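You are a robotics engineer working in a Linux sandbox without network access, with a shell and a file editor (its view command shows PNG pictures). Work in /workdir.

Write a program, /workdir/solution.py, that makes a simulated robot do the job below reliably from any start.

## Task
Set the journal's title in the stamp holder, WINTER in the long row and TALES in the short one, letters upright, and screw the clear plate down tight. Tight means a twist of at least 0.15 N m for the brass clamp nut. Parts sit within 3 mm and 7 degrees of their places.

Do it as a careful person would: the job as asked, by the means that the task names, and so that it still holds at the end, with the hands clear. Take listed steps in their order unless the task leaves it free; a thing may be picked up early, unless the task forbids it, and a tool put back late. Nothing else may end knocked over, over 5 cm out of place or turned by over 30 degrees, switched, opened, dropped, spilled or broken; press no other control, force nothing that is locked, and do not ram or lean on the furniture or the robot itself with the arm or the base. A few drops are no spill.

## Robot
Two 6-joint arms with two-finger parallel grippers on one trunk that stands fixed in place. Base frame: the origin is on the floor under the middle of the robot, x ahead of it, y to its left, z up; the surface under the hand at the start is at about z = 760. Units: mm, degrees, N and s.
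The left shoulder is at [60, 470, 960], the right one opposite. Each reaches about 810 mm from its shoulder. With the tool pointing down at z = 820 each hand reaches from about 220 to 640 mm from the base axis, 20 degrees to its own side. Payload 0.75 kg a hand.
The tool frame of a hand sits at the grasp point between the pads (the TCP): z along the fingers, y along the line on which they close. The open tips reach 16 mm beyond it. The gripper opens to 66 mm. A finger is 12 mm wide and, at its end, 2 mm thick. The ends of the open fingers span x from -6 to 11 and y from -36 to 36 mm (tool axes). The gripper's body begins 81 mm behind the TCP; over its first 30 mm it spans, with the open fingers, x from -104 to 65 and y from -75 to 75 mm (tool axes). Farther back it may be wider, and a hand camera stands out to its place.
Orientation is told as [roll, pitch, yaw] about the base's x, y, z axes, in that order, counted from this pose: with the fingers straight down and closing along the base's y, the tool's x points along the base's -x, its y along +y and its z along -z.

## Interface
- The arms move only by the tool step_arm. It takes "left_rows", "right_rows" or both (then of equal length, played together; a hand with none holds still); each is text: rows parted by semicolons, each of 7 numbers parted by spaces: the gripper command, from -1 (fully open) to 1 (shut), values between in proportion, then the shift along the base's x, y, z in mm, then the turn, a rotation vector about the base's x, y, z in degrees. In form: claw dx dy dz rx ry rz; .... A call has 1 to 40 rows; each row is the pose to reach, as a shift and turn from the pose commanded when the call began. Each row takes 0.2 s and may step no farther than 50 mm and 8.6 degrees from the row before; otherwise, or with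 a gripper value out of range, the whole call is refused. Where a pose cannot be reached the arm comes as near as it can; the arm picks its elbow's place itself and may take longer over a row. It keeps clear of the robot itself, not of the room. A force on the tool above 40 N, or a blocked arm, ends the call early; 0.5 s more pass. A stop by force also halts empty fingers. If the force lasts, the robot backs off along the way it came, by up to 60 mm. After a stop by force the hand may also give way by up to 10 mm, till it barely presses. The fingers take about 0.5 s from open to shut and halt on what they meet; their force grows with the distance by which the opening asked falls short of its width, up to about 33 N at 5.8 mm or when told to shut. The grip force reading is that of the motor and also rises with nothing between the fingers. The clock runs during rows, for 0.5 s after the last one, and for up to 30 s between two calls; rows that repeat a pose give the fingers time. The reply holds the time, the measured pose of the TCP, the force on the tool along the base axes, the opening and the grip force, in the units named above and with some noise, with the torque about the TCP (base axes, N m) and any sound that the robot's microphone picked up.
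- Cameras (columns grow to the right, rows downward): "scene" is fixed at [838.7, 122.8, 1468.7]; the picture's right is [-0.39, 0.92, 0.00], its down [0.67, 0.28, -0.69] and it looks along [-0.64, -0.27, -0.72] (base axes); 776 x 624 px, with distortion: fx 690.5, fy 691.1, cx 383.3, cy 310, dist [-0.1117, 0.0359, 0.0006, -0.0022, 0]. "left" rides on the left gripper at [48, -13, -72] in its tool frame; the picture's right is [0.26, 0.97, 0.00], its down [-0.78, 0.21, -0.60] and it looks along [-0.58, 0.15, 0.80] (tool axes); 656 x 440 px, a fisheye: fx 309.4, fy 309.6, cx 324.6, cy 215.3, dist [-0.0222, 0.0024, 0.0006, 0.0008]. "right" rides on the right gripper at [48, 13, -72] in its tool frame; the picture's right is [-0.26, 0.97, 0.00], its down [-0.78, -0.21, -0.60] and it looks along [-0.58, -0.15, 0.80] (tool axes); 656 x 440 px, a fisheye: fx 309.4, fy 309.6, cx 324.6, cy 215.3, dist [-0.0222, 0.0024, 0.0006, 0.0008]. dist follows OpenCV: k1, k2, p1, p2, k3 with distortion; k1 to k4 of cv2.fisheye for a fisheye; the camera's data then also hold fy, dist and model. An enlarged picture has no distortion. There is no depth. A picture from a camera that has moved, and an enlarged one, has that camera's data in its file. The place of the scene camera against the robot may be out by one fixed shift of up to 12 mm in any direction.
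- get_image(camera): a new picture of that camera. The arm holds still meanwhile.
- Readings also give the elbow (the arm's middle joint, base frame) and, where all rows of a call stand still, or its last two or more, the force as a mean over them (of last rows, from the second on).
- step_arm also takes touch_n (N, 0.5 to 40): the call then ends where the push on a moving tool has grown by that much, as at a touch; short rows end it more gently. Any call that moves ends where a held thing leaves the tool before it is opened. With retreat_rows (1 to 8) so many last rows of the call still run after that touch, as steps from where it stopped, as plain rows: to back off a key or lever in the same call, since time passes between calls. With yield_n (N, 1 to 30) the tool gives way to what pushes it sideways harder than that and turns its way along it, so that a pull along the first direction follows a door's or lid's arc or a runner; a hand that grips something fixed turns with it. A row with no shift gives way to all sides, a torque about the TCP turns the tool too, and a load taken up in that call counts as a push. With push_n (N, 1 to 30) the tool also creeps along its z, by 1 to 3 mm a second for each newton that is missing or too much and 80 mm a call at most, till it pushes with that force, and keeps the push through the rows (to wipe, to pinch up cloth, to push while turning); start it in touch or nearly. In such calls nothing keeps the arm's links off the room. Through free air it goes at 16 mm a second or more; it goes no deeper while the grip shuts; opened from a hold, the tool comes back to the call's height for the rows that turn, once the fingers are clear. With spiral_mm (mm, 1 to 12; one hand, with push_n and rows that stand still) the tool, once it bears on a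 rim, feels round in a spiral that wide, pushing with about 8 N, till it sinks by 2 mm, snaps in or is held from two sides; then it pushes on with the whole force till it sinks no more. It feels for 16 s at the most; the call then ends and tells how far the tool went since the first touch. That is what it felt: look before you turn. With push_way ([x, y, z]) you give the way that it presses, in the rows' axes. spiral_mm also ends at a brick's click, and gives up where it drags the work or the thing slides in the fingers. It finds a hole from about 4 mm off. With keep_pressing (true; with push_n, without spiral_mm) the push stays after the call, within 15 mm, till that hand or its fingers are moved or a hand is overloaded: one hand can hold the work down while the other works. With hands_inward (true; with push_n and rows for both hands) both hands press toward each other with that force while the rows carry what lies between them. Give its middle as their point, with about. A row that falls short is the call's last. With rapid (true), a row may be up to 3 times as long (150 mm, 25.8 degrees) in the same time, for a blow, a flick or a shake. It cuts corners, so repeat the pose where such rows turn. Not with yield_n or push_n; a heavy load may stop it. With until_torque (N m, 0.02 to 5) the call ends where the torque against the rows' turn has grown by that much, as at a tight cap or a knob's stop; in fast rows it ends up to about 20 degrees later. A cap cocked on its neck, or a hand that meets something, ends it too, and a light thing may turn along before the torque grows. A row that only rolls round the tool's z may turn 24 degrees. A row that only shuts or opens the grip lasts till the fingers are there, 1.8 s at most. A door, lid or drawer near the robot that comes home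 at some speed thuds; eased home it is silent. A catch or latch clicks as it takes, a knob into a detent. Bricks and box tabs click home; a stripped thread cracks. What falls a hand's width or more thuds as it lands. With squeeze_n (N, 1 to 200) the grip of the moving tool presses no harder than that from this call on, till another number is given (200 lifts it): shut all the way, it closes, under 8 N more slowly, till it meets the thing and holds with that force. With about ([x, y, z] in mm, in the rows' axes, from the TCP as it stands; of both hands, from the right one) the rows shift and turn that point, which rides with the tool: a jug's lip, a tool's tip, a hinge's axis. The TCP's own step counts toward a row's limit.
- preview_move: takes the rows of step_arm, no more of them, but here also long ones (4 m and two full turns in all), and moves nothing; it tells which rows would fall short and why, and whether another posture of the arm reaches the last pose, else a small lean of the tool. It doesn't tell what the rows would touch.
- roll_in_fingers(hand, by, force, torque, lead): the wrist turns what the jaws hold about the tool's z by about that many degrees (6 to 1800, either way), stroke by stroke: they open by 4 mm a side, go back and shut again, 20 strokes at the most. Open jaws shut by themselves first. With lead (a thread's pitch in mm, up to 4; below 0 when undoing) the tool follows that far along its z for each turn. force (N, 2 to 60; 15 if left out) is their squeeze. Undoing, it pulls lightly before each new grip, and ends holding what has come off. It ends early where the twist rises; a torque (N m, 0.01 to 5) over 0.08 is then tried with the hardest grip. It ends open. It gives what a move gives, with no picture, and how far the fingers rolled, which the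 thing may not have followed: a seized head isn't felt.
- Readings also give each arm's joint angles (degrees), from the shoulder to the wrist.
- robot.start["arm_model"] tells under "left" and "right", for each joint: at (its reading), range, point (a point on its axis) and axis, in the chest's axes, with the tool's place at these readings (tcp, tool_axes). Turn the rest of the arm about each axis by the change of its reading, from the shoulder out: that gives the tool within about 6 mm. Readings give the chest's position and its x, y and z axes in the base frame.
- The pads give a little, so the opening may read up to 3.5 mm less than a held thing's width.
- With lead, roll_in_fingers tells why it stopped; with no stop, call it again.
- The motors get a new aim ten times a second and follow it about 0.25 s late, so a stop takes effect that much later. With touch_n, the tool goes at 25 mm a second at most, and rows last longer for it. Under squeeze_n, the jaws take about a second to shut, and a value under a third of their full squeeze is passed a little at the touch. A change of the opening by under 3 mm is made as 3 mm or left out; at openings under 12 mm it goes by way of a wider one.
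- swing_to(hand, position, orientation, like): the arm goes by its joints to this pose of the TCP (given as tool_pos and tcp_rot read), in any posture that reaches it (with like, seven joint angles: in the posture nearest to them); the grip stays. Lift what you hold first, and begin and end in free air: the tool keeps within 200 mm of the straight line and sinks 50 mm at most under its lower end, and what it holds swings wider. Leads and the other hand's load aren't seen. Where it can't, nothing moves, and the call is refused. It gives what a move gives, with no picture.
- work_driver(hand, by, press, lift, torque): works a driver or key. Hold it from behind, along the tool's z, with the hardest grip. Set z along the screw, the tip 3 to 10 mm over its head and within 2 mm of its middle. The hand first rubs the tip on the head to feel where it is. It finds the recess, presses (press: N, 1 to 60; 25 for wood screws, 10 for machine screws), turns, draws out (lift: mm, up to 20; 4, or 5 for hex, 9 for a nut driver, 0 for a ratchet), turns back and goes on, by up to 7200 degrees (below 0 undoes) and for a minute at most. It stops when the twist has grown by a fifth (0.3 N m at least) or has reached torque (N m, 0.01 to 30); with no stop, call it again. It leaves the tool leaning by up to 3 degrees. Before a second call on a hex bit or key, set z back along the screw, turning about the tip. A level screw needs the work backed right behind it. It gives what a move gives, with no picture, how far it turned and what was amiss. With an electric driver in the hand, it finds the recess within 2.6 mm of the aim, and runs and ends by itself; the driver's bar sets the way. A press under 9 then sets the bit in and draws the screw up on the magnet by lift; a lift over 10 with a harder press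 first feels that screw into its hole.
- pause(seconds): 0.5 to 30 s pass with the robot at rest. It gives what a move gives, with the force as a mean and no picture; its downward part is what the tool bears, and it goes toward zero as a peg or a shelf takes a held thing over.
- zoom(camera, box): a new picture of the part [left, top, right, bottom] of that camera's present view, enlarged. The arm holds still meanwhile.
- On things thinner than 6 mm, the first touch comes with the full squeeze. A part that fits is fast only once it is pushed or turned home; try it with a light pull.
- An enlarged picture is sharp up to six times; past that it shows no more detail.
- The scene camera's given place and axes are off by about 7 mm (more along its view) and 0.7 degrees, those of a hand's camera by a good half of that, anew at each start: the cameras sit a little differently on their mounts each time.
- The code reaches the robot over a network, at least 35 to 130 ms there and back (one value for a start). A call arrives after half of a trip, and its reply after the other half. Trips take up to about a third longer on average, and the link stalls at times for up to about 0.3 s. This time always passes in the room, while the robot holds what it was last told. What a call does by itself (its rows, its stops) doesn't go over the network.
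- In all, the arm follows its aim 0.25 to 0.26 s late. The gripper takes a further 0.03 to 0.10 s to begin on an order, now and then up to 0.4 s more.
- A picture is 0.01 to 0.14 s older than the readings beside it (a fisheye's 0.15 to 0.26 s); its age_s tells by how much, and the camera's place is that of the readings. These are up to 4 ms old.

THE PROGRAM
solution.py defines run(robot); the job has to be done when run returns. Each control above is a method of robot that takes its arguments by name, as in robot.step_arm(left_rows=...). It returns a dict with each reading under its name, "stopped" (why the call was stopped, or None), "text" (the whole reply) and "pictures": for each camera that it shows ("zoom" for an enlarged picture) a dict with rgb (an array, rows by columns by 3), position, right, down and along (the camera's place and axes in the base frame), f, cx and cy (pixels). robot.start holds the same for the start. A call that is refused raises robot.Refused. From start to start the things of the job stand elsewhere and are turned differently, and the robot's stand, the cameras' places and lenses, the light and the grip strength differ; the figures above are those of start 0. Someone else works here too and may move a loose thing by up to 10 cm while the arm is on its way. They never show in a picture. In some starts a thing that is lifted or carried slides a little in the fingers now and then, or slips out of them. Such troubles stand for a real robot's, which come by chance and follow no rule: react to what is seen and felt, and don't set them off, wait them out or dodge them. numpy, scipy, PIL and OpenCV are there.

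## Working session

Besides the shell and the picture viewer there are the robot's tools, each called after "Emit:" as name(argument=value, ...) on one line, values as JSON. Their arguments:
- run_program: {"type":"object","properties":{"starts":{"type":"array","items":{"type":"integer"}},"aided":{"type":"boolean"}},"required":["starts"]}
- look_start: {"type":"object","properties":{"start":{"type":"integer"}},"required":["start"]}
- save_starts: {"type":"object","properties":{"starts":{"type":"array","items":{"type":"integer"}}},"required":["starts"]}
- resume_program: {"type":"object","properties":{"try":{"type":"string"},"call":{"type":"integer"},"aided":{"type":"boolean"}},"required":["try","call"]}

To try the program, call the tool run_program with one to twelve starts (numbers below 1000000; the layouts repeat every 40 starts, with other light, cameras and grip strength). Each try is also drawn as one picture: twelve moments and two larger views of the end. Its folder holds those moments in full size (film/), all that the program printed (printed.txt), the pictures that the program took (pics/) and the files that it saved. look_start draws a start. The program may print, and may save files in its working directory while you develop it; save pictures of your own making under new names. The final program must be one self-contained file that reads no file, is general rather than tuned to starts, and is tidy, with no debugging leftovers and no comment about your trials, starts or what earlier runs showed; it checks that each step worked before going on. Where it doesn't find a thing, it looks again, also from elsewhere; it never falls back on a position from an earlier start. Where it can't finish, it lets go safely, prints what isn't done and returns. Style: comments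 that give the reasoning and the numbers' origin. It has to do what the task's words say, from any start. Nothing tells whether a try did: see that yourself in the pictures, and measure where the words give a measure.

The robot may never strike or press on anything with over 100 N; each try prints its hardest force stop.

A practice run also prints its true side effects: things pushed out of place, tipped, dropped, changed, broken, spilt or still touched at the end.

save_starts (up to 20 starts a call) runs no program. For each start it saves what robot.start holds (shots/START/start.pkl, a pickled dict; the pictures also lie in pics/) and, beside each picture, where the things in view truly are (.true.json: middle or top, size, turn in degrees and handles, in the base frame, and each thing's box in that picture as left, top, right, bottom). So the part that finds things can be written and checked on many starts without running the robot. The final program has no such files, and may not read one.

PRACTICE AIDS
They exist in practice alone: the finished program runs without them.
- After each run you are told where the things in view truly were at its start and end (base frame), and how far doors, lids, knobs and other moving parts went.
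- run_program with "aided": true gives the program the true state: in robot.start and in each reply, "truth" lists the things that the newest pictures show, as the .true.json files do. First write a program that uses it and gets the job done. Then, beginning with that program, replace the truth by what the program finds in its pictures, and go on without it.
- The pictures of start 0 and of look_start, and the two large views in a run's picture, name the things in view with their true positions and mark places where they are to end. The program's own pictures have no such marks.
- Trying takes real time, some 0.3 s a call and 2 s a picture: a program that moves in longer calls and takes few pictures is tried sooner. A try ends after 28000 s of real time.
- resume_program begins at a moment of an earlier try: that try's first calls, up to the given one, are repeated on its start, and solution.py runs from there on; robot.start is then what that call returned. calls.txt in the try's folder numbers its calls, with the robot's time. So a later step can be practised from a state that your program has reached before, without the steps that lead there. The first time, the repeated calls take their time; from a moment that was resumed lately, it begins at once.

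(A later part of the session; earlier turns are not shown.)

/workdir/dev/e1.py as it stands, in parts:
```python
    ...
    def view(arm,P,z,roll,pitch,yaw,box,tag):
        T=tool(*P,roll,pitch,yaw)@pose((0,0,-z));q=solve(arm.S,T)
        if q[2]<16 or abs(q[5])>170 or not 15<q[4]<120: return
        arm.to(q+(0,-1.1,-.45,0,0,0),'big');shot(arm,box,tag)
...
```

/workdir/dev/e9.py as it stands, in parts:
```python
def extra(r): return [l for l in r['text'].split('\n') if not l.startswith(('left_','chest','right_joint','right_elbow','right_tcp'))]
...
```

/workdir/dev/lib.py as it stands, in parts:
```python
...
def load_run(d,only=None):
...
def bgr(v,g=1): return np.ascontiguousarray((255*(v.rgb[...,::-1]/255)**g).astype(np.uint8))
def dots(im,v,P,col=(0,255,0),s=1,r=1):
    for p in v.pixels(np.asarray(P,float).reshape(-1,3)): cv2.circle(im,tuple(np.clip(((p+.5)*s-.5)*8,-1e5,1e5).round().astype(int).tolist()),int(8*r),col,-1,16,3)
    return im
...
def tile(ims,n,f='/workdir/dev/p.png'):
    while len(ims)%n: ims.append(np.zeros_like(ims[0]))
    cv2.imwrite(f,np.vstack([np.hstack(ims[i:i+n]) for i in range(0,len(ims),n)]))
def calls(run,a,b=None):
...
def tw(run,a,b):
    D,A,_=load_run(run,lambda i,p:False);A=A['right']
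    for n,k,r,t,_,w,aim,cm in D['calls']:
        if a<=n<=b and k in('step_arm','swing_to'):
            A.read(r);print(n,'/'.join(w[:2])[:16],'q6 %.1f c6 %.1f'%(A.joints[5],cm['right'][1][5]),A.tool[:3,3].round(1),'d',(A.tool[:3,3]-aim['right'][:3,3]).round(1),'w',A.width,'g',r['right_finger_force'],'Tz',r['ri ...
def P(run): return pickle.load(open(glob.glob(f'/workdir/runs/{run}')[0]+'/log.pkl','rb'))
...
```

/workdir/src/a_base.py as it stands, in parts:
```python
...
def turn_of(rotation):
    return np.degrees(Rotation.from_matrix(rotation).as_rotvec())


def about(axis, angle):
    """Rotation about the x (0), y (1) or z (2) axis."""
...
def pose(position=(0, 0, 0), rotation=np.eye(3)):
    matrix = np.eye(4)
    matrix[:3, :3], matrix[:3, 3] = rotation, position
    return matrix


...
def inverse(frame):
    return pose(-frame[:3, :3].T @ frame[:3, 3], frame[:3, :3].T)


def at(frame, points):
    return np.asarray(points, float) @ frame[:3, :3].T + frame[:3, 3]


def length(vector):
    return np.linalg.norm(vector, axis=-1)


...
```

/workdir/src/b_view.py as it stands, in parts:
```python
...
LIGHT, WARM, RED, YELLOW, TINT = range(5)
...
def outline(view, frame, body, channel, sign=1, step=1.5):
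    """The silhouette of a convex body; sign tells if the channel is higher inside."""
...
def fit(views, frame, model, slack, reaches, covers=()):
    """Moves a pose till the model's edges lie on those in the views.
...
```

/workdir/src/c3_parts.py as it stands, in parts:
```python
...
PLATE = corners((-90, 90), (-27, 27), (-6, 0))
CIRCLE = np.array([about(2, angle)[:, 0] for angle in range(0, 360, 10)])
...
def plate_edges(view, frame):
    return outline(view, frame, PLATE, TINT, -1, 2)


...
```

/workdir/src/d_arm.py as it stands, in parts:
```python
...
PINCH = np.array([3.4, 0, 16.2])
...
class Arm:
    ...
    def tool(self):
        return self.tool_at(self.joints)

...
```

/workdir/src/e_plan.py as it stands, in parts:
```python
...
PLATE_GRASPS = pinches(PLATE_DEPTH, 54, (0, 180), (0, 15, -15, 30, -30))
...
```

View /workdir/dev/p.png

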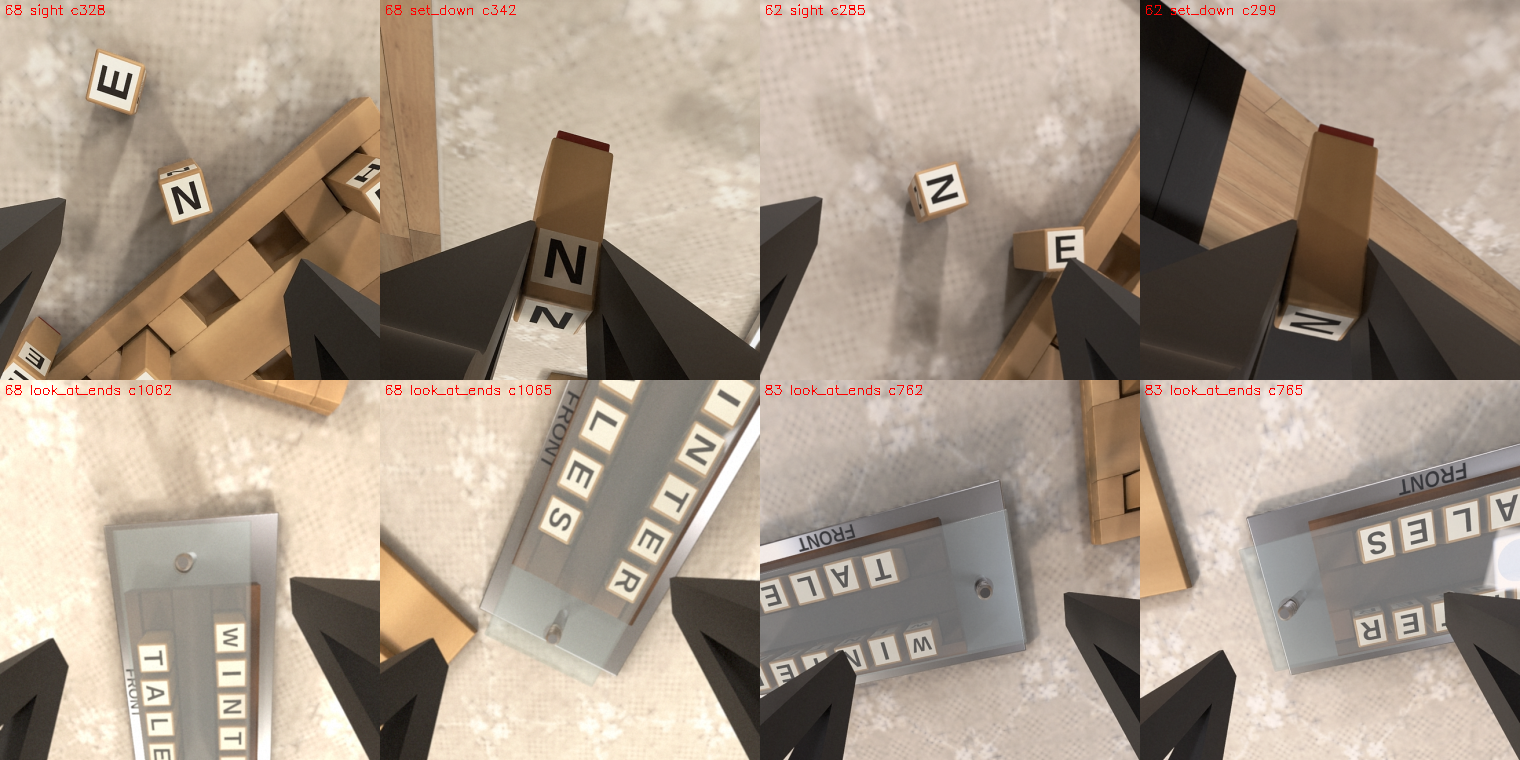

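```bash
cd /workdir/dev; cat > t.py <<'E'
from lib import *
ims=[]
for run,call in(('026_start61',663),('026_start61',684),('026_start68',1047),('026_start83',746)):
    D,A,V=load_run(run,lambda i,p:p['extra']['call']==call);v=V[0];im=bgr(v)
    for g in PLATE_GRASPS[:5]:
        H=v.tool@inverse(g.tool)
        if abs(H[2,2])>.995: dots(im,v,at(H,plate_edges(v,H)[:,:3]),(0,0,255),r=1);dots(im,v,at(H,5*CIRCLE+(75,0,0)),(0,0,255),r=.6);dots(im,v,at(H,5*CIRCLE-(75,0,0)),(0,0,255),r=.6)
    ims.append(im)
tile(ims,2)
calls('026_start83',621,629)
D=P('026_start50');n=[l[0] for l in D['log'] if l[1]=='trouble'][-1];calls('026_start50',n-3,n)
E
python3 t.py
```

```text
621 step 1162.3 grip/grip_on/take l [299.7 362.1 960.5] d[-0.3  0.2  0.5] rot0.2 w23.1 F[-0.1, -0.4, 0.7] r [ 374.5 -478.7  838.2] d[-0.2 -0.5  1.7] rot0.2 w63.0 F[-0.4, -0.2, -0.2] 
622 step 1164.5 glide/settle/reach_down r [ 374.  -478.7  806.1] d[-0.7 -0.6 -0.5] rot0.1 w63.0 F[-0.5, -0.2, -0.3] 
623 step 1165.8 glide/lower/reach_down r [ 374.9 -477.9  799.9] d[ 0.2  0.2 -0.7] rot0.3 w63.0 F[1.3, -0.6, -1.1] 
624 step 1167.2 glide/lower/reach_down r [ 373.9 -478.1  793.1] d[-0.8 -0.  -1.4] rot0.3 w63.0 F[-2.8, 0.3, -2.3] 
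625 step 1168.3 glide/lower/reach_down r [ 374.8 -478.3  791.8] d[ 0.1 -0.1 -0.8] rot0.2 w63.0 F[-2.7, -0.6, -2.4] 
626 step 1169.7 grip/shut/grip_on r [ 375.  -478.2  791.9] d[ 0.3 -0.  -0.7] rot0.2 w53.4 F[-2.7, -0.2, -0.9] 
627 step 1171.8 glide/take/lay_plate r [ 375.9 -478.3  814.8] d[ 1.2 -0.1  0.2] rot0.3 w0.0 F[-1.4, -0.8, 0.0] stopped in row 7 (right hand): the held thing left the tool; the commanded pose is now the measured one
628 swin 1172.6 swing/anchor/glide r [ 375.7 -478.4  814.9] d[-0.2 -0.1 -1.9] rot0.1 w0.0 F[2.1, 0.2, -3.9] 
629 step 1174.0 grip/let_go/withdraw r [ 375.8 -478.3  815. ] d[-0.1  0.  -1.8] rot0.1 w9.9 F[0.7, -0.1, -3.1] 
2002 step 4119.7 glide/roll/stroke l [299.5 361.7 960.2] d[-0.5 -0.2  0.2] rot0.2 w66.0 F[-0.8, 0.5, -0.6] r [444.3 -64.7 843.1] d[ 4.4 -1.3  4.1] rot1.8 w22.6 F[-1.0, -3.6, 0.7] 
2003 step 4120.9 glide/roll/stroke r [448.  -66.2 843. ] d[ 8.  -3.1  4. ] rot0.8 w20.4 F[8.0, 6.0, 0.4] 
2004 step 4122.6 glide/roll/stroke r [450.9 -69.1 841.5] d[10.6 -6.7  2.5] rot1.3 w0.0 F[3.9, 5.3, 0.5] stopped in row 5 (right hand): the held thing left the tool; the commanded pose is now the measured one
2005 swin 4123.4 swing/anchor/glide r [451.  -69.2 842. ] d[ 0.1 -0.1 -1.5] rot0.1 w0.0 F[8.0, 8.2, 0.3] 
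```

View /workdir/dev/p.png

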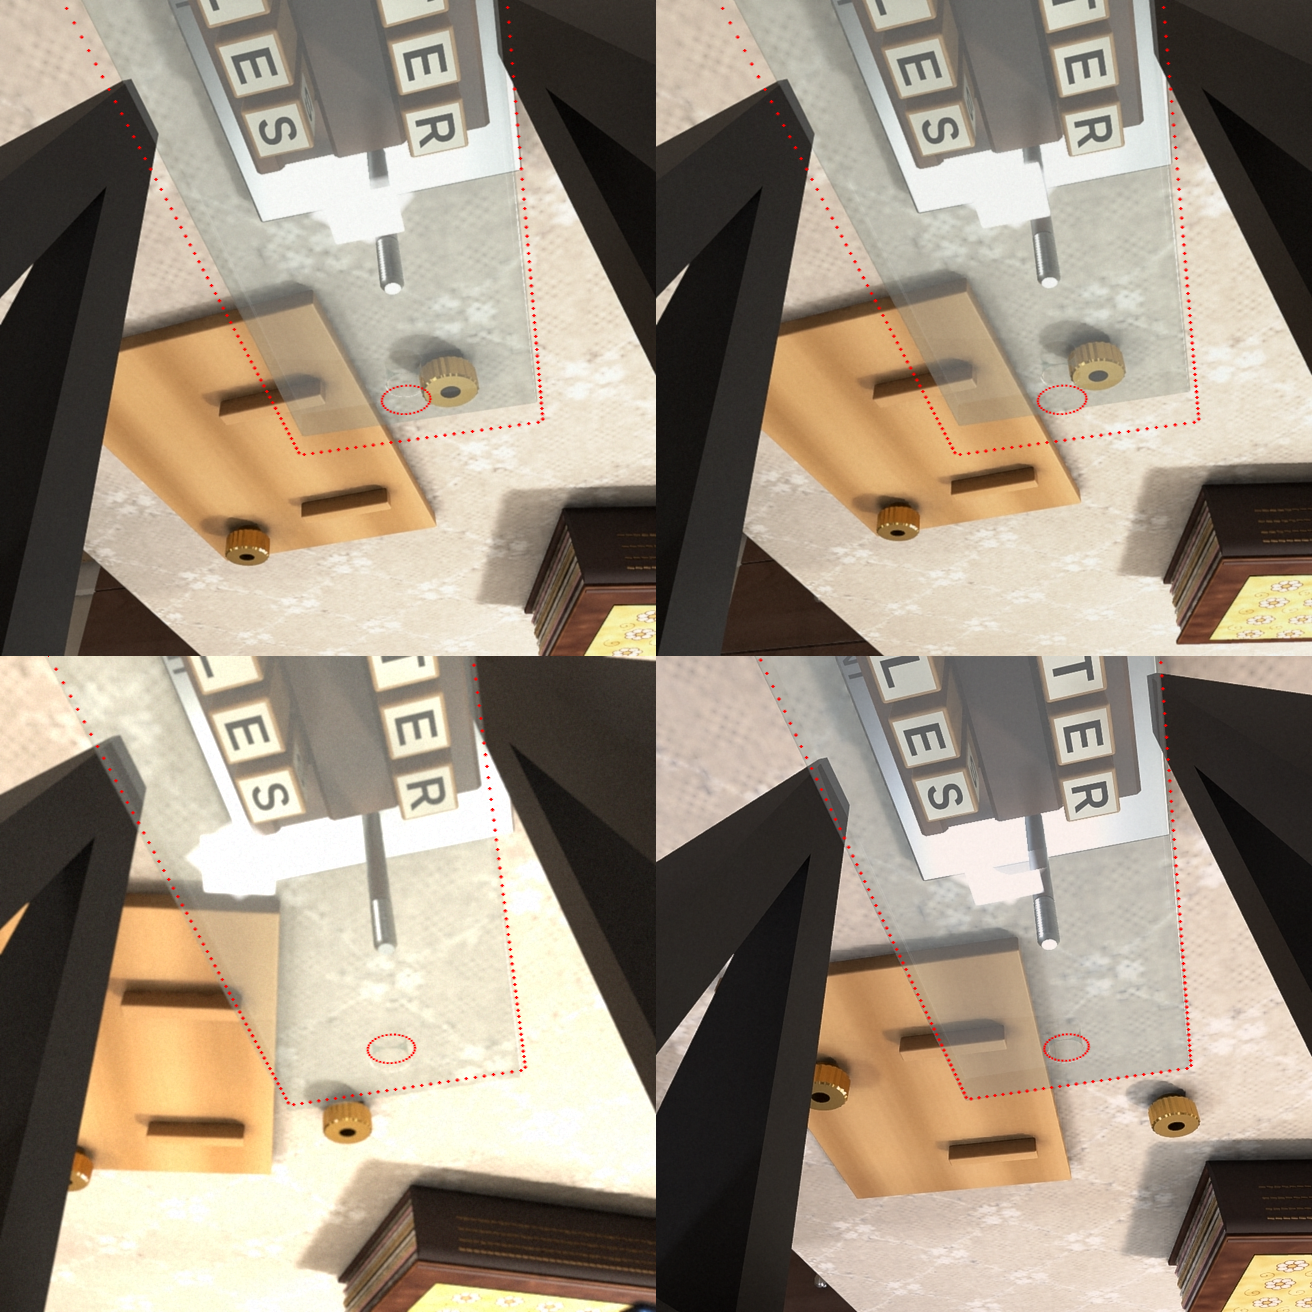

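```bash
cd /workdir/dev; cat > t.py <<'E'
from lib import *
def both(view,frame): return np.vstack([outline(view, frame, PLATE, ch, -1, 2) for ch in (TINT,LIGHT)])
def held_plate(view,expected,model):
    pinch=view.tool@pose(PINCH)
    G=[pinch@pose((x,0,z),about(1,s))@inverse(pinch)@expected for x in(0,-6,6,-12,12) for z in(0,4) for s in(0,-5,5,-10,10)]
    R=[fit([view],g,model,(4,.7,2,.5,3,.7),(4,2,1,.7)) for g in G];R.sort(key=lambda r:-r[2]);return R
ims=[]
for run in sorted(glob.glob('/workdir/runs/02[56]*')):
    run=run.split('/')[-1]
    try: D,A,V=load_run(run,lambda i,p:p['tag']=='lay_plate' and p['width']<58 and p['cy']<300)
    except Exception: continue
    for v in V:
        H=max((v.tool@inverse(g.tool) for g in PLATE_GRASPS[:5]),key=lambda H:H[2,2]);o=''
        for m in(plate_edges,both):
            R=held_plate(v,H,m);f,sh,c=R[0];d=inverse(H)@f;alt=[r[2] for r in R if length((inverse(f)@r[0])[:3,3])>2][:1]
            o+=f' | {d[:3,3].round(1)} {turn_of(d[:3,:3]).round(1)} {sh:.2f} {c} alt{alt[0] if alt else 0}'
        print(run[4:],v.extra['call'],o)
        if run=='026_start61' and len(ims)<2: im=bgr(v);dots(im,v,at(f,plate_edges(v,f)[:,:3]),(0,0,255),r=1);ims.append(im)
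tile(ims,2)
E
python3 t.py
```

```text
start40 698  | [ 1.1  0.  -1.5] [-0.   0.5  0.1] 0.96 114 alt101 | [ 0.6  0.  -1.4] [0.  0.4 0.2] 0.79 189 alt157
start40 724  | [ 1.7  0.2 -5.7] [-0.2  0.7  0. ] 0.98 118 alt101 | [ 0.9  0.1 -5.7] [-0.1  0.3  0.2] 0.80 191 alt156
start7 684  | [ 0.4 -0.1 -0.5] [-0.1 -0.4  0.3] 0.97 112 alt91 | [ 0.4 -0.5 -1.3] [ 0.1 -0.8  0.6] 0.79 182 alt150
start50 1601  | [1.  0.1 1.6] [-0.1 -0.4  0.1] 0.86 102 alt86 | [0.7 0.2 1.9] [-0.  -0.3  0.1] 0.84 201 alt174
start61 663  | [ 1.2 -0.  -5.1] [-0.   0.1  0.1] 0.73 85 alt83 | [ 0.9  0.  -4.8] [0.  0.2 0.1] 0.78 181 alt151
start61 684  | [ 2.   0.3 -4.3] [-0.   2.6 -0.2] 0.72 83 alt77 | [ 0.8  0.1 -4.5] [-0.1  2.   0.1] 0.76 176 alt146
start61 706  | [ 3.1  0.3 -4. ] [-0.1  3.7 -0.4] 0.72 84 alt82 | [ 1.   0.1 -4.2] [-0.1  2.8  0.1] 0.80 186 alt152
start61 859  | [ 2.7  0.1 -0.1] [-0.   1.  -0.5] 0.68 80 alt78 | [ 0.2 -0.  -0.2] [ 0.2 -0.  -0. ] 0.75 172 alt148
start61 881  | [3.4 0.4 0.6] [-0.1  1.5 -0.7] 0.67 78 alt77 | [ 0.3 -0.  -0.2] [ 0.  -0.1  0.1] 0.74 171 alt145
start61 901  | [ 1.  -0.2 -0.4] [-0.   1.   0.1] 0.71 82 alt76 | [ 0.2 -0.2 -0.3] [-0.   0.7  0.2] 0.77 178 alt150
start62 706  | [ 0.9 -0.2 -1.1] [0.1 0.3 0.2] 1.00 114 alt89 | [ 0.5 -0.2 -1. ] [0.1 0.2 0.2] 0.89 201 alt160
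start64 665  | [ 1.  -0.1 -0.2] [-0.1 -0.1 -0. ] 0.99 113 alt98 | [ 1.  -0.1 -0. ] [-0.  -0.1  0. ] 0.84 191 alt152
start68 1047  | [ 8.5 -0.4  0.4] [-0.2  2.5 -1.6] 0.42 52 alt50 | [ 3.4 -1.  -0.5] [-0.1 -0.  -0.2] 0.41 101 alt96
start73 821  | [ 1.1  1.1 -3.5] [-0.2  1.9 -0.8] 0.83 93 alt73 | [ 1.   0.4 -4.9] [-0.1  1.  -0.4] 0.72 164 alt157
start73 841  | [ 1.2  1.1 -3.4] [-0.4  3.4 -0.8] 0.81 92 alt73 | [-1.   0.  -5.4] [-0.   1.2  0.1] 0.79 178 alt169
start73 861  | [ 0.4  0.2 -4.8] [-0.2  3.6 -0.1] 0.97 109 alt87 | [-0.5  0.1 -4.9] [-0.1  3.1  0. ] 0.82 183 alt174
start83 746  | [-0.6 -0.4  0.3] [-0.2 -0.1  0.1] 0.99 118 alt97 | [-1.  -0.4  0.4] [-0.2 -0.2  0.2] 0.94 221 alt179
```

View /workdir/dev/p.png

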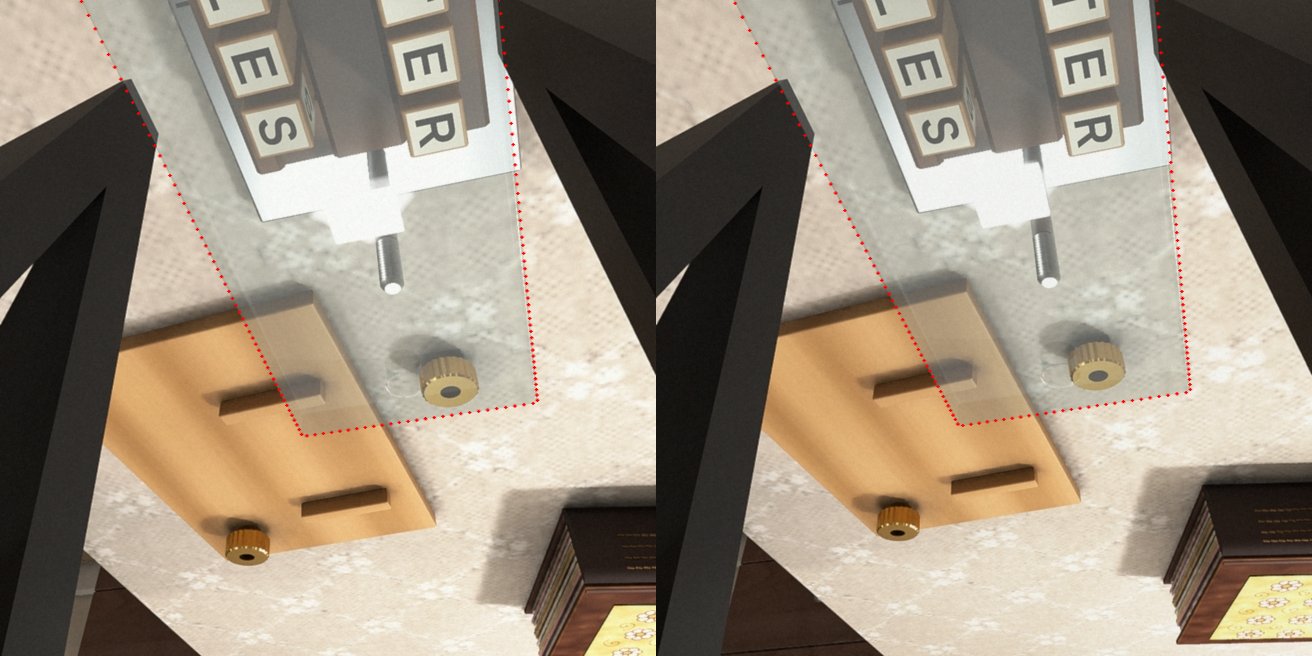

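```bash
cd /workdir/dev; cat > t.py <<'E'
from lib import *
for run in sorted(glob.glob('/workdir/runs/02[56]*')):
    run=run.split('/')[-1]
    try: D=P(run)
    except Exception: continue
    o=[]
    for l in D['log']:
        if l[1]=='move': g=l[5]
        if l[1]=='held': d=g@l[2];o.append(f"{-d[2,3]:.0f}"+(f"/{length(turn_of(d[:3,:3])):.0f}°" if length(turn_of(d[:3,:3]))>4 else '')+(f"x{d[0,3]:.0f}" if abs(d[0,3])>2.5 else ''))
        if l[1]=='stir': o.append('s')
    print(run[4:],*o,'| plate',*[f'{l[2]:.1f}' for l in D['log'] if l[1]=='plate left'],'| nut',*[f'{l[2]:.1f}' for l in D['log'] if l[1]=='nut left'])
for r in('026_start73','026_start50','026_start61'):
    D=P(r);o='';n=[l[0] for l in D['log'] if l[1]=='begin' and l[2]=='fit_nut'][0]
    for l in D['log']:
        if l[0]<n: continue
        if l[1]=='gap': o+=f' {l[2]:.1f}'
        elif l[1]=='begin' and l[2]=='screw': o+=f'\n{l[0]} screw {l[3]}'
        elif l[1]=='tight': o+=f' tight[{l[0]}] {l[2]:.0f} {l[4].round(2)} {l[5]:.2f}'
        elif l[1]=='trouble': o+=f' TROUBLE[{l[0]}]'
    print(r,o)
E
python3 t.py
```

```text
start40 0 2 3/20° 1 0 1 1 0 -0 0 0 2 2 | plate 3.5 -0.8 | nut 5.7 6.0
start43 -3 0 -0 1 2 -3 -4 -3 1 1 -0 s | plate | nut
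start7 3 2 0 -1 2 2 3 1 1 1 0 | plate 0.6 | nut 6.4 6.0
start50 -1 1 1 5 0 1 1 -1 -1 1 -1 | plate -0.8 | nut 6.2 5.4
start61 -1 1 3/15° s s s 2 0 -2 3/18° s s s 0/6° -2/16° -2/18° -3 1 1 -0 1 | plate 16.8 15.9 15.8 15.2 15.7 1.4 | nut 4.6 5.6
start62 1 2 1 0 -0 0 2 -0 -0 -0 -1 | plate 0.9 | nut
start64 3 s 1 2 -2 -3 -4 s 1 -1 0 2 1 | plate -0.3 | nut 5.7
start68 3 2 -2 -1 1 0 -1 1 1 -2 -0 -1 -1/16° -2 -0 | plate 0.5 | nut
start73 -0 -0 -2 2 -3 -3 -1 0 -0 0 0 -1 | plate 16.7 17.0 0.6 | nut 6.1 6.6
start83 -1 -2 -0 -1/31°x-3 -0 1 -3 -1/30° -1 -2 -1 -1 -2 | plate 1.3 | nut
026_start73 
907 screw 75.0 6.6 5.5 4.7 3.9 2.6 1.8 1.1
1052 screw -75.0 6.6 6.2 4.8 4.4 3.7 2.0 1.2 0.4 tight[1186] 178 [-0.01  0.03  0.04  0.13  0.28  0.26] 0.03
1189 screw 75.0 1.4 tight[1220] 218 [0.14 0.2  0.21 0.18 0.23 0.33] 0.03
1223 screw -75.0 0.4 tight[1244] 10 [0.   0.   0.   0.31 0.26 0.22] 0.03
026_start50 
1651 screw 75.0 6.4 5.5 4.5 3.9 3.2 1.9 0.8
1797 screw -75.0 6.3 5.3 5.0 3.9 2.9 2.2 1.2 0.7 tight[1943] 137 [0.05 0.02 0.12 0.19 0.26 0.27] 0.02
1946 screw 75.0 1.1 tight[1975] 174 [0.06 0.13 0.16 0.26 0.22 0.21] 0.02
1978 screw -75.0 0.3 TROUBLE[2005]
2087 screw -75.0 0.4 tight[2105] 30 [0.   0.   0.   0.2  0.09 0.35] 0.02
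2108 screw 75.0 0.5 tight[2133] 12 [0.   0.   0.   0.24 0.24 0.19] 0.02
026_start61 
946 screw 75.0 6.4 5.2 4.7 3.8 2.9 1.7 1.2
1094 screw -75.0 6.0 5.7 4.4 3.8 2.6 2.0 1.2 0.5 tight[1243] 166 [0.04 0.04 0.1  0.21 0.21 0.3 ] 0.02
1246 screw 75.0 1.4 tight[1280] 228 [0.21 0.18 0.23 0.18 0.18 0.24] 0.02
1283 screw -75.0 -0.0 tight[1308] 96 [0.19 0.23 0.18 0.13 0.28 0.29] 0.02
1311 screw 75.0 0.6 tight[1332] 17 [0.   0.   0.   0.06 0.28 0.35] 0.02
```

```bash
cd /workdir/dev; cat > t.py <<'E'
from lib import *
tw('026_start50',1993,2004);print();tw('026_start50',2100,2106);print();tw('026_start61',1296,1309)
D=P('026_start50');print([(l[0],l[2],l[3].round(1)) for l in D['log'] if l[1]=='nut' and 1978<l[0]<2005])
E
python3 t.py
```

```text
1993 glide/settle q6 -159.8 c6 -160.1 [439.3 -65.9 839.2] d [-1.  -0.1  0.1] w 44.0 g 0.0 Tz -0.04 [-1.5, -0.9, -0.9] 
1994 glide/settle q6 -160.2 c6 -160.0 [439.9 -65.1 840. ] d [-0.4  0.7  0.9] w 44.0 g 0.1 Tz -0.02 [-4.4, -5.0, -1.9] 
1995 glide/settle q6 -160.1 c6 -160.1 [442.  -64.3 841.4] d [1.7 1.4 2.3] w 44.0 g 0.0 Tz -0.04 [2.0, 2.9, -0.4] 
1996 glide/settle q6 -160.1 c6 -160.0 [439.9 -66.7 836.8] d [-0.4 -0.9 -2.3] w 44.0 g 0.2 Tz 0.0 [8.0, 8.9, -0.6] 
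1997 glide/settle q6 -160.1 c6 -160.0 [440.7 -65.6 843.2] d [0.4 0.2 4.1] w 44.0 g 0.1 Tz 0.01 [-7.1, -7.8, -0.7] 
1998 grip/shut q6 -160.0 c6 -160.0 [440.6 -65.1 843.6] d [0.3 0.7 4.5] w 22.6 g 33.4 Tz -0.01 [-4.0, -4.0, 0.0] 
1999 glide/roll q6 -156.9 c6 -160.0 [440.7 -65.  843.4] d [0.5 0.5 4.3] w 22.6 g 33.0 Tz 0.07 [-1.8, -3.4, 0.5] 
2000 glide/roll q6 -145.8 c6 -156.0 [440.3 -64.6 843.1] d [0.3 0.4 4. ] w 22.4 g 32.6 Tz -0.06 [-1.4, -1.0, 3.0] 
2001 glide/roll q6 -125.8 c6 -146.0 [443.4 -64.4 842.9] d [ 3.5 -0.6  3.9] w 22.4 g 33.1 Tz 0.24 [-2.6, -2.3, -0.5] 
2002 glide/roll q6 -119.8 c6 -123.9 [444.3 -64.7 843.1] d [ 4.4 -1.3  4.1] w 22.6 g 33.0 Tz 0.25 [-1.0, -3.6, 0.7] 
2003 glide/roll q6 -113.3 c6 -117.8 [448.  -66.2 843. ] d [ 8.  -3.1  4. ] w 20.4 g 32.9 Tz 0.11 [8.0, 6.0, 0.4] 
2004 glide/roll q6 -100.8 c6 -112.8 [450.9 -69.1 841.5] d [10.6 -6.7  2.5] w 0.0 g 25.8 Tz 0.02 [3.9, 5.3, 0.5] stopped in row 5 (right hand):

2100 glide/settle q6 -160.2 c6 -160.0 [434.8 -64.8 838.6] d [-0.9 -0.7 -0.6] w 44.0 g 0.1 Tz -0.01 [-4.0, -6.1, -1.9] 
2101 glide/settle q6 -160.2 c6 -160.1 [435.2 -64.4 840.1] d [-0.5 -0.3  0.9] w 44.0 g 0.2 Tz 0.01 [-5.1, -5.3, -1.4] 
2102 grip/shut q6 -160.2 c6 -160.1 [435.1 -64.1 840.2] d [-0.6  0.   1. ] w 22.6 g 32.6 Tz 0.0 [1.0, 1.1, 0.2] 
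2103 glide/roll q6 -157.5 c6 -160.1 [435.3 -63.6 840.1] d [-0.3  0.3  0.9] w 22.8 g 33.2 Tz 0.22 [-2.7, -1.4, 0.5] 
2104 glide/roll q6 -148.7 c6 -156.0 [435.6 -63.2 840.2] d [0.2 0.3 1. ] w 22.6 g 33.1 Tz 0.11 [-7.1, -9.0, -1.4] 
2105 glide/roll q6 -132.1 c6 -148.0 [437.7 -62.6 840.4] d [ 2.4 -0.2  1.3] w 22.0 g 32.6 Tz 0.37 [-3.5, -5.5, -0.3] 
2106 twist/stroke q6 -132.3 c6 -129.9 [437.8 -62.6 840.4] d [ 2.5 -0.2  1.3] w 22.0 g 33.1 Tz 0.09 [8.1, 8.7, 3.1] 

1297 glide/settle q6 -160.4 c6 -160.0 [ 440.2 -163.7  838.8] d [-0.3 -0.7  0.4] w 44.2 g 0.1 Tz -0.03 [3.5, 2.7, -0.6] 
1298 grip/shut q6 -160.4 c6 -160.2 [ 440.  -163.4  838.8] d [-0.5 -0.4  0.4] w 22.9 g 25.8 Tz 0.04 [-0.1, -0.4, -0.1] 
1299 glide/roll q6 -156.8 c6 -160.2 [ 439.9 -163.1  838.8] d [-0.5 -0.3  0.4] w 22.9 g 26.4 Tz 0.05 [2.2, 1.8, -0.5] 
1300 glide/roll q6 -146.6 c6 -156.1 [ 439.8 -162.6  838.8] d [-0.5 -0.4  0.5] w 22.1 g 26.4 Tz 0.13 [-0.5, -0.6, -0.5] 
1301 glide/roll q6 -130.0 c6 -146.1 [ 440.4 -161.4  839. ] d [ 0.1 -0.2  0.7] w 22.9 g 25.7 Tz 0.23 [2.8, 1.4, -0.7] 
1302 glide/roll q6 -122.9 c6 -129.0 [ 440.2 -161.   839.1] d [-0.1 -0.2  0.8] w 22.9 g 26.2 Tz 0.13 [-1.9, -2.4, 0.8] 
1303 glide/roll q6 -107.3 c6 -121.9 [ 441.7 -161.1  839.2] d [ 1.  -1.2  1. ] w 22.1 g 26.0 Tz 0.21 [3.2, 2.1, 0.6] 
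1304 glide/roll q6 -98.5 c6 -105.9 [ 442.1 -161.1  839.2] d [ 1.1 -1.6  1. ] w 22.6 g 26.0 Tz 0.25 [0.4, -0.5, -0.2] 
1305 glide/roll q6 -92.9 c6 -96.8 [ 441.9 -160.7  839.2] d [ 0.7 -1.4  1. ] w 22.9 g 26.0 Tz 0.2 [-2.3, -2.6, 0.9] 
1306 glide/roll q6 -82.2 c6 -91.8 [ 442.2 -160.2  839.2] d [ 0.5 -1.3  1. ] w 22.6 g 25.8 Tz 0.15 [-1.9, -3.3, 0.1] 
1307 glide/roll q6 -68.8 c6 -81.8 [ 442.1 -159.4  839.1] d [-0.4 -0.9  1. ] w 22.1 g 25.7 Tz 0.3 [-5.1, -4.9, -0.1] 
1308 glide/roll q6 -65.5 c6 -66.8 [ 442.2 -158.9  839.1] d [-0.4 -0.5  1. ] w 22.4 g 25.6 Tz 0.31 [-1.4, -1.8, -0.1] 
1309 twist/stroke q6 -65.5 c6 -63.8 [ 442.1 -158.9  839.1] d [-0.5 -0.5  1. ] w 22.4 g 26.3 Tz 0.07 [-2.3, -2.8, 1.0] 
[(1982, np.float64(0.8888888888888888), array([-0.5,  1.9, -2. ])), (1991, np.float64(0.8333333333333334), array([ 1.4,  0.7, -0.7]))]
```

```bash
cd /workdir; ls; wc -l src/*.py
```

```text
dev
pics
runs
shots
solution.py
src
start0
   97 src/a_base.py
  236 src/b_view.py
  190 src/c1_labels.py
  115 src/c2_holder.py
   81 src/c3_parts.py
  378 src/d_arm.py
  140 src/e_plan.py
  557 src/f_job.py
 1794 total
```

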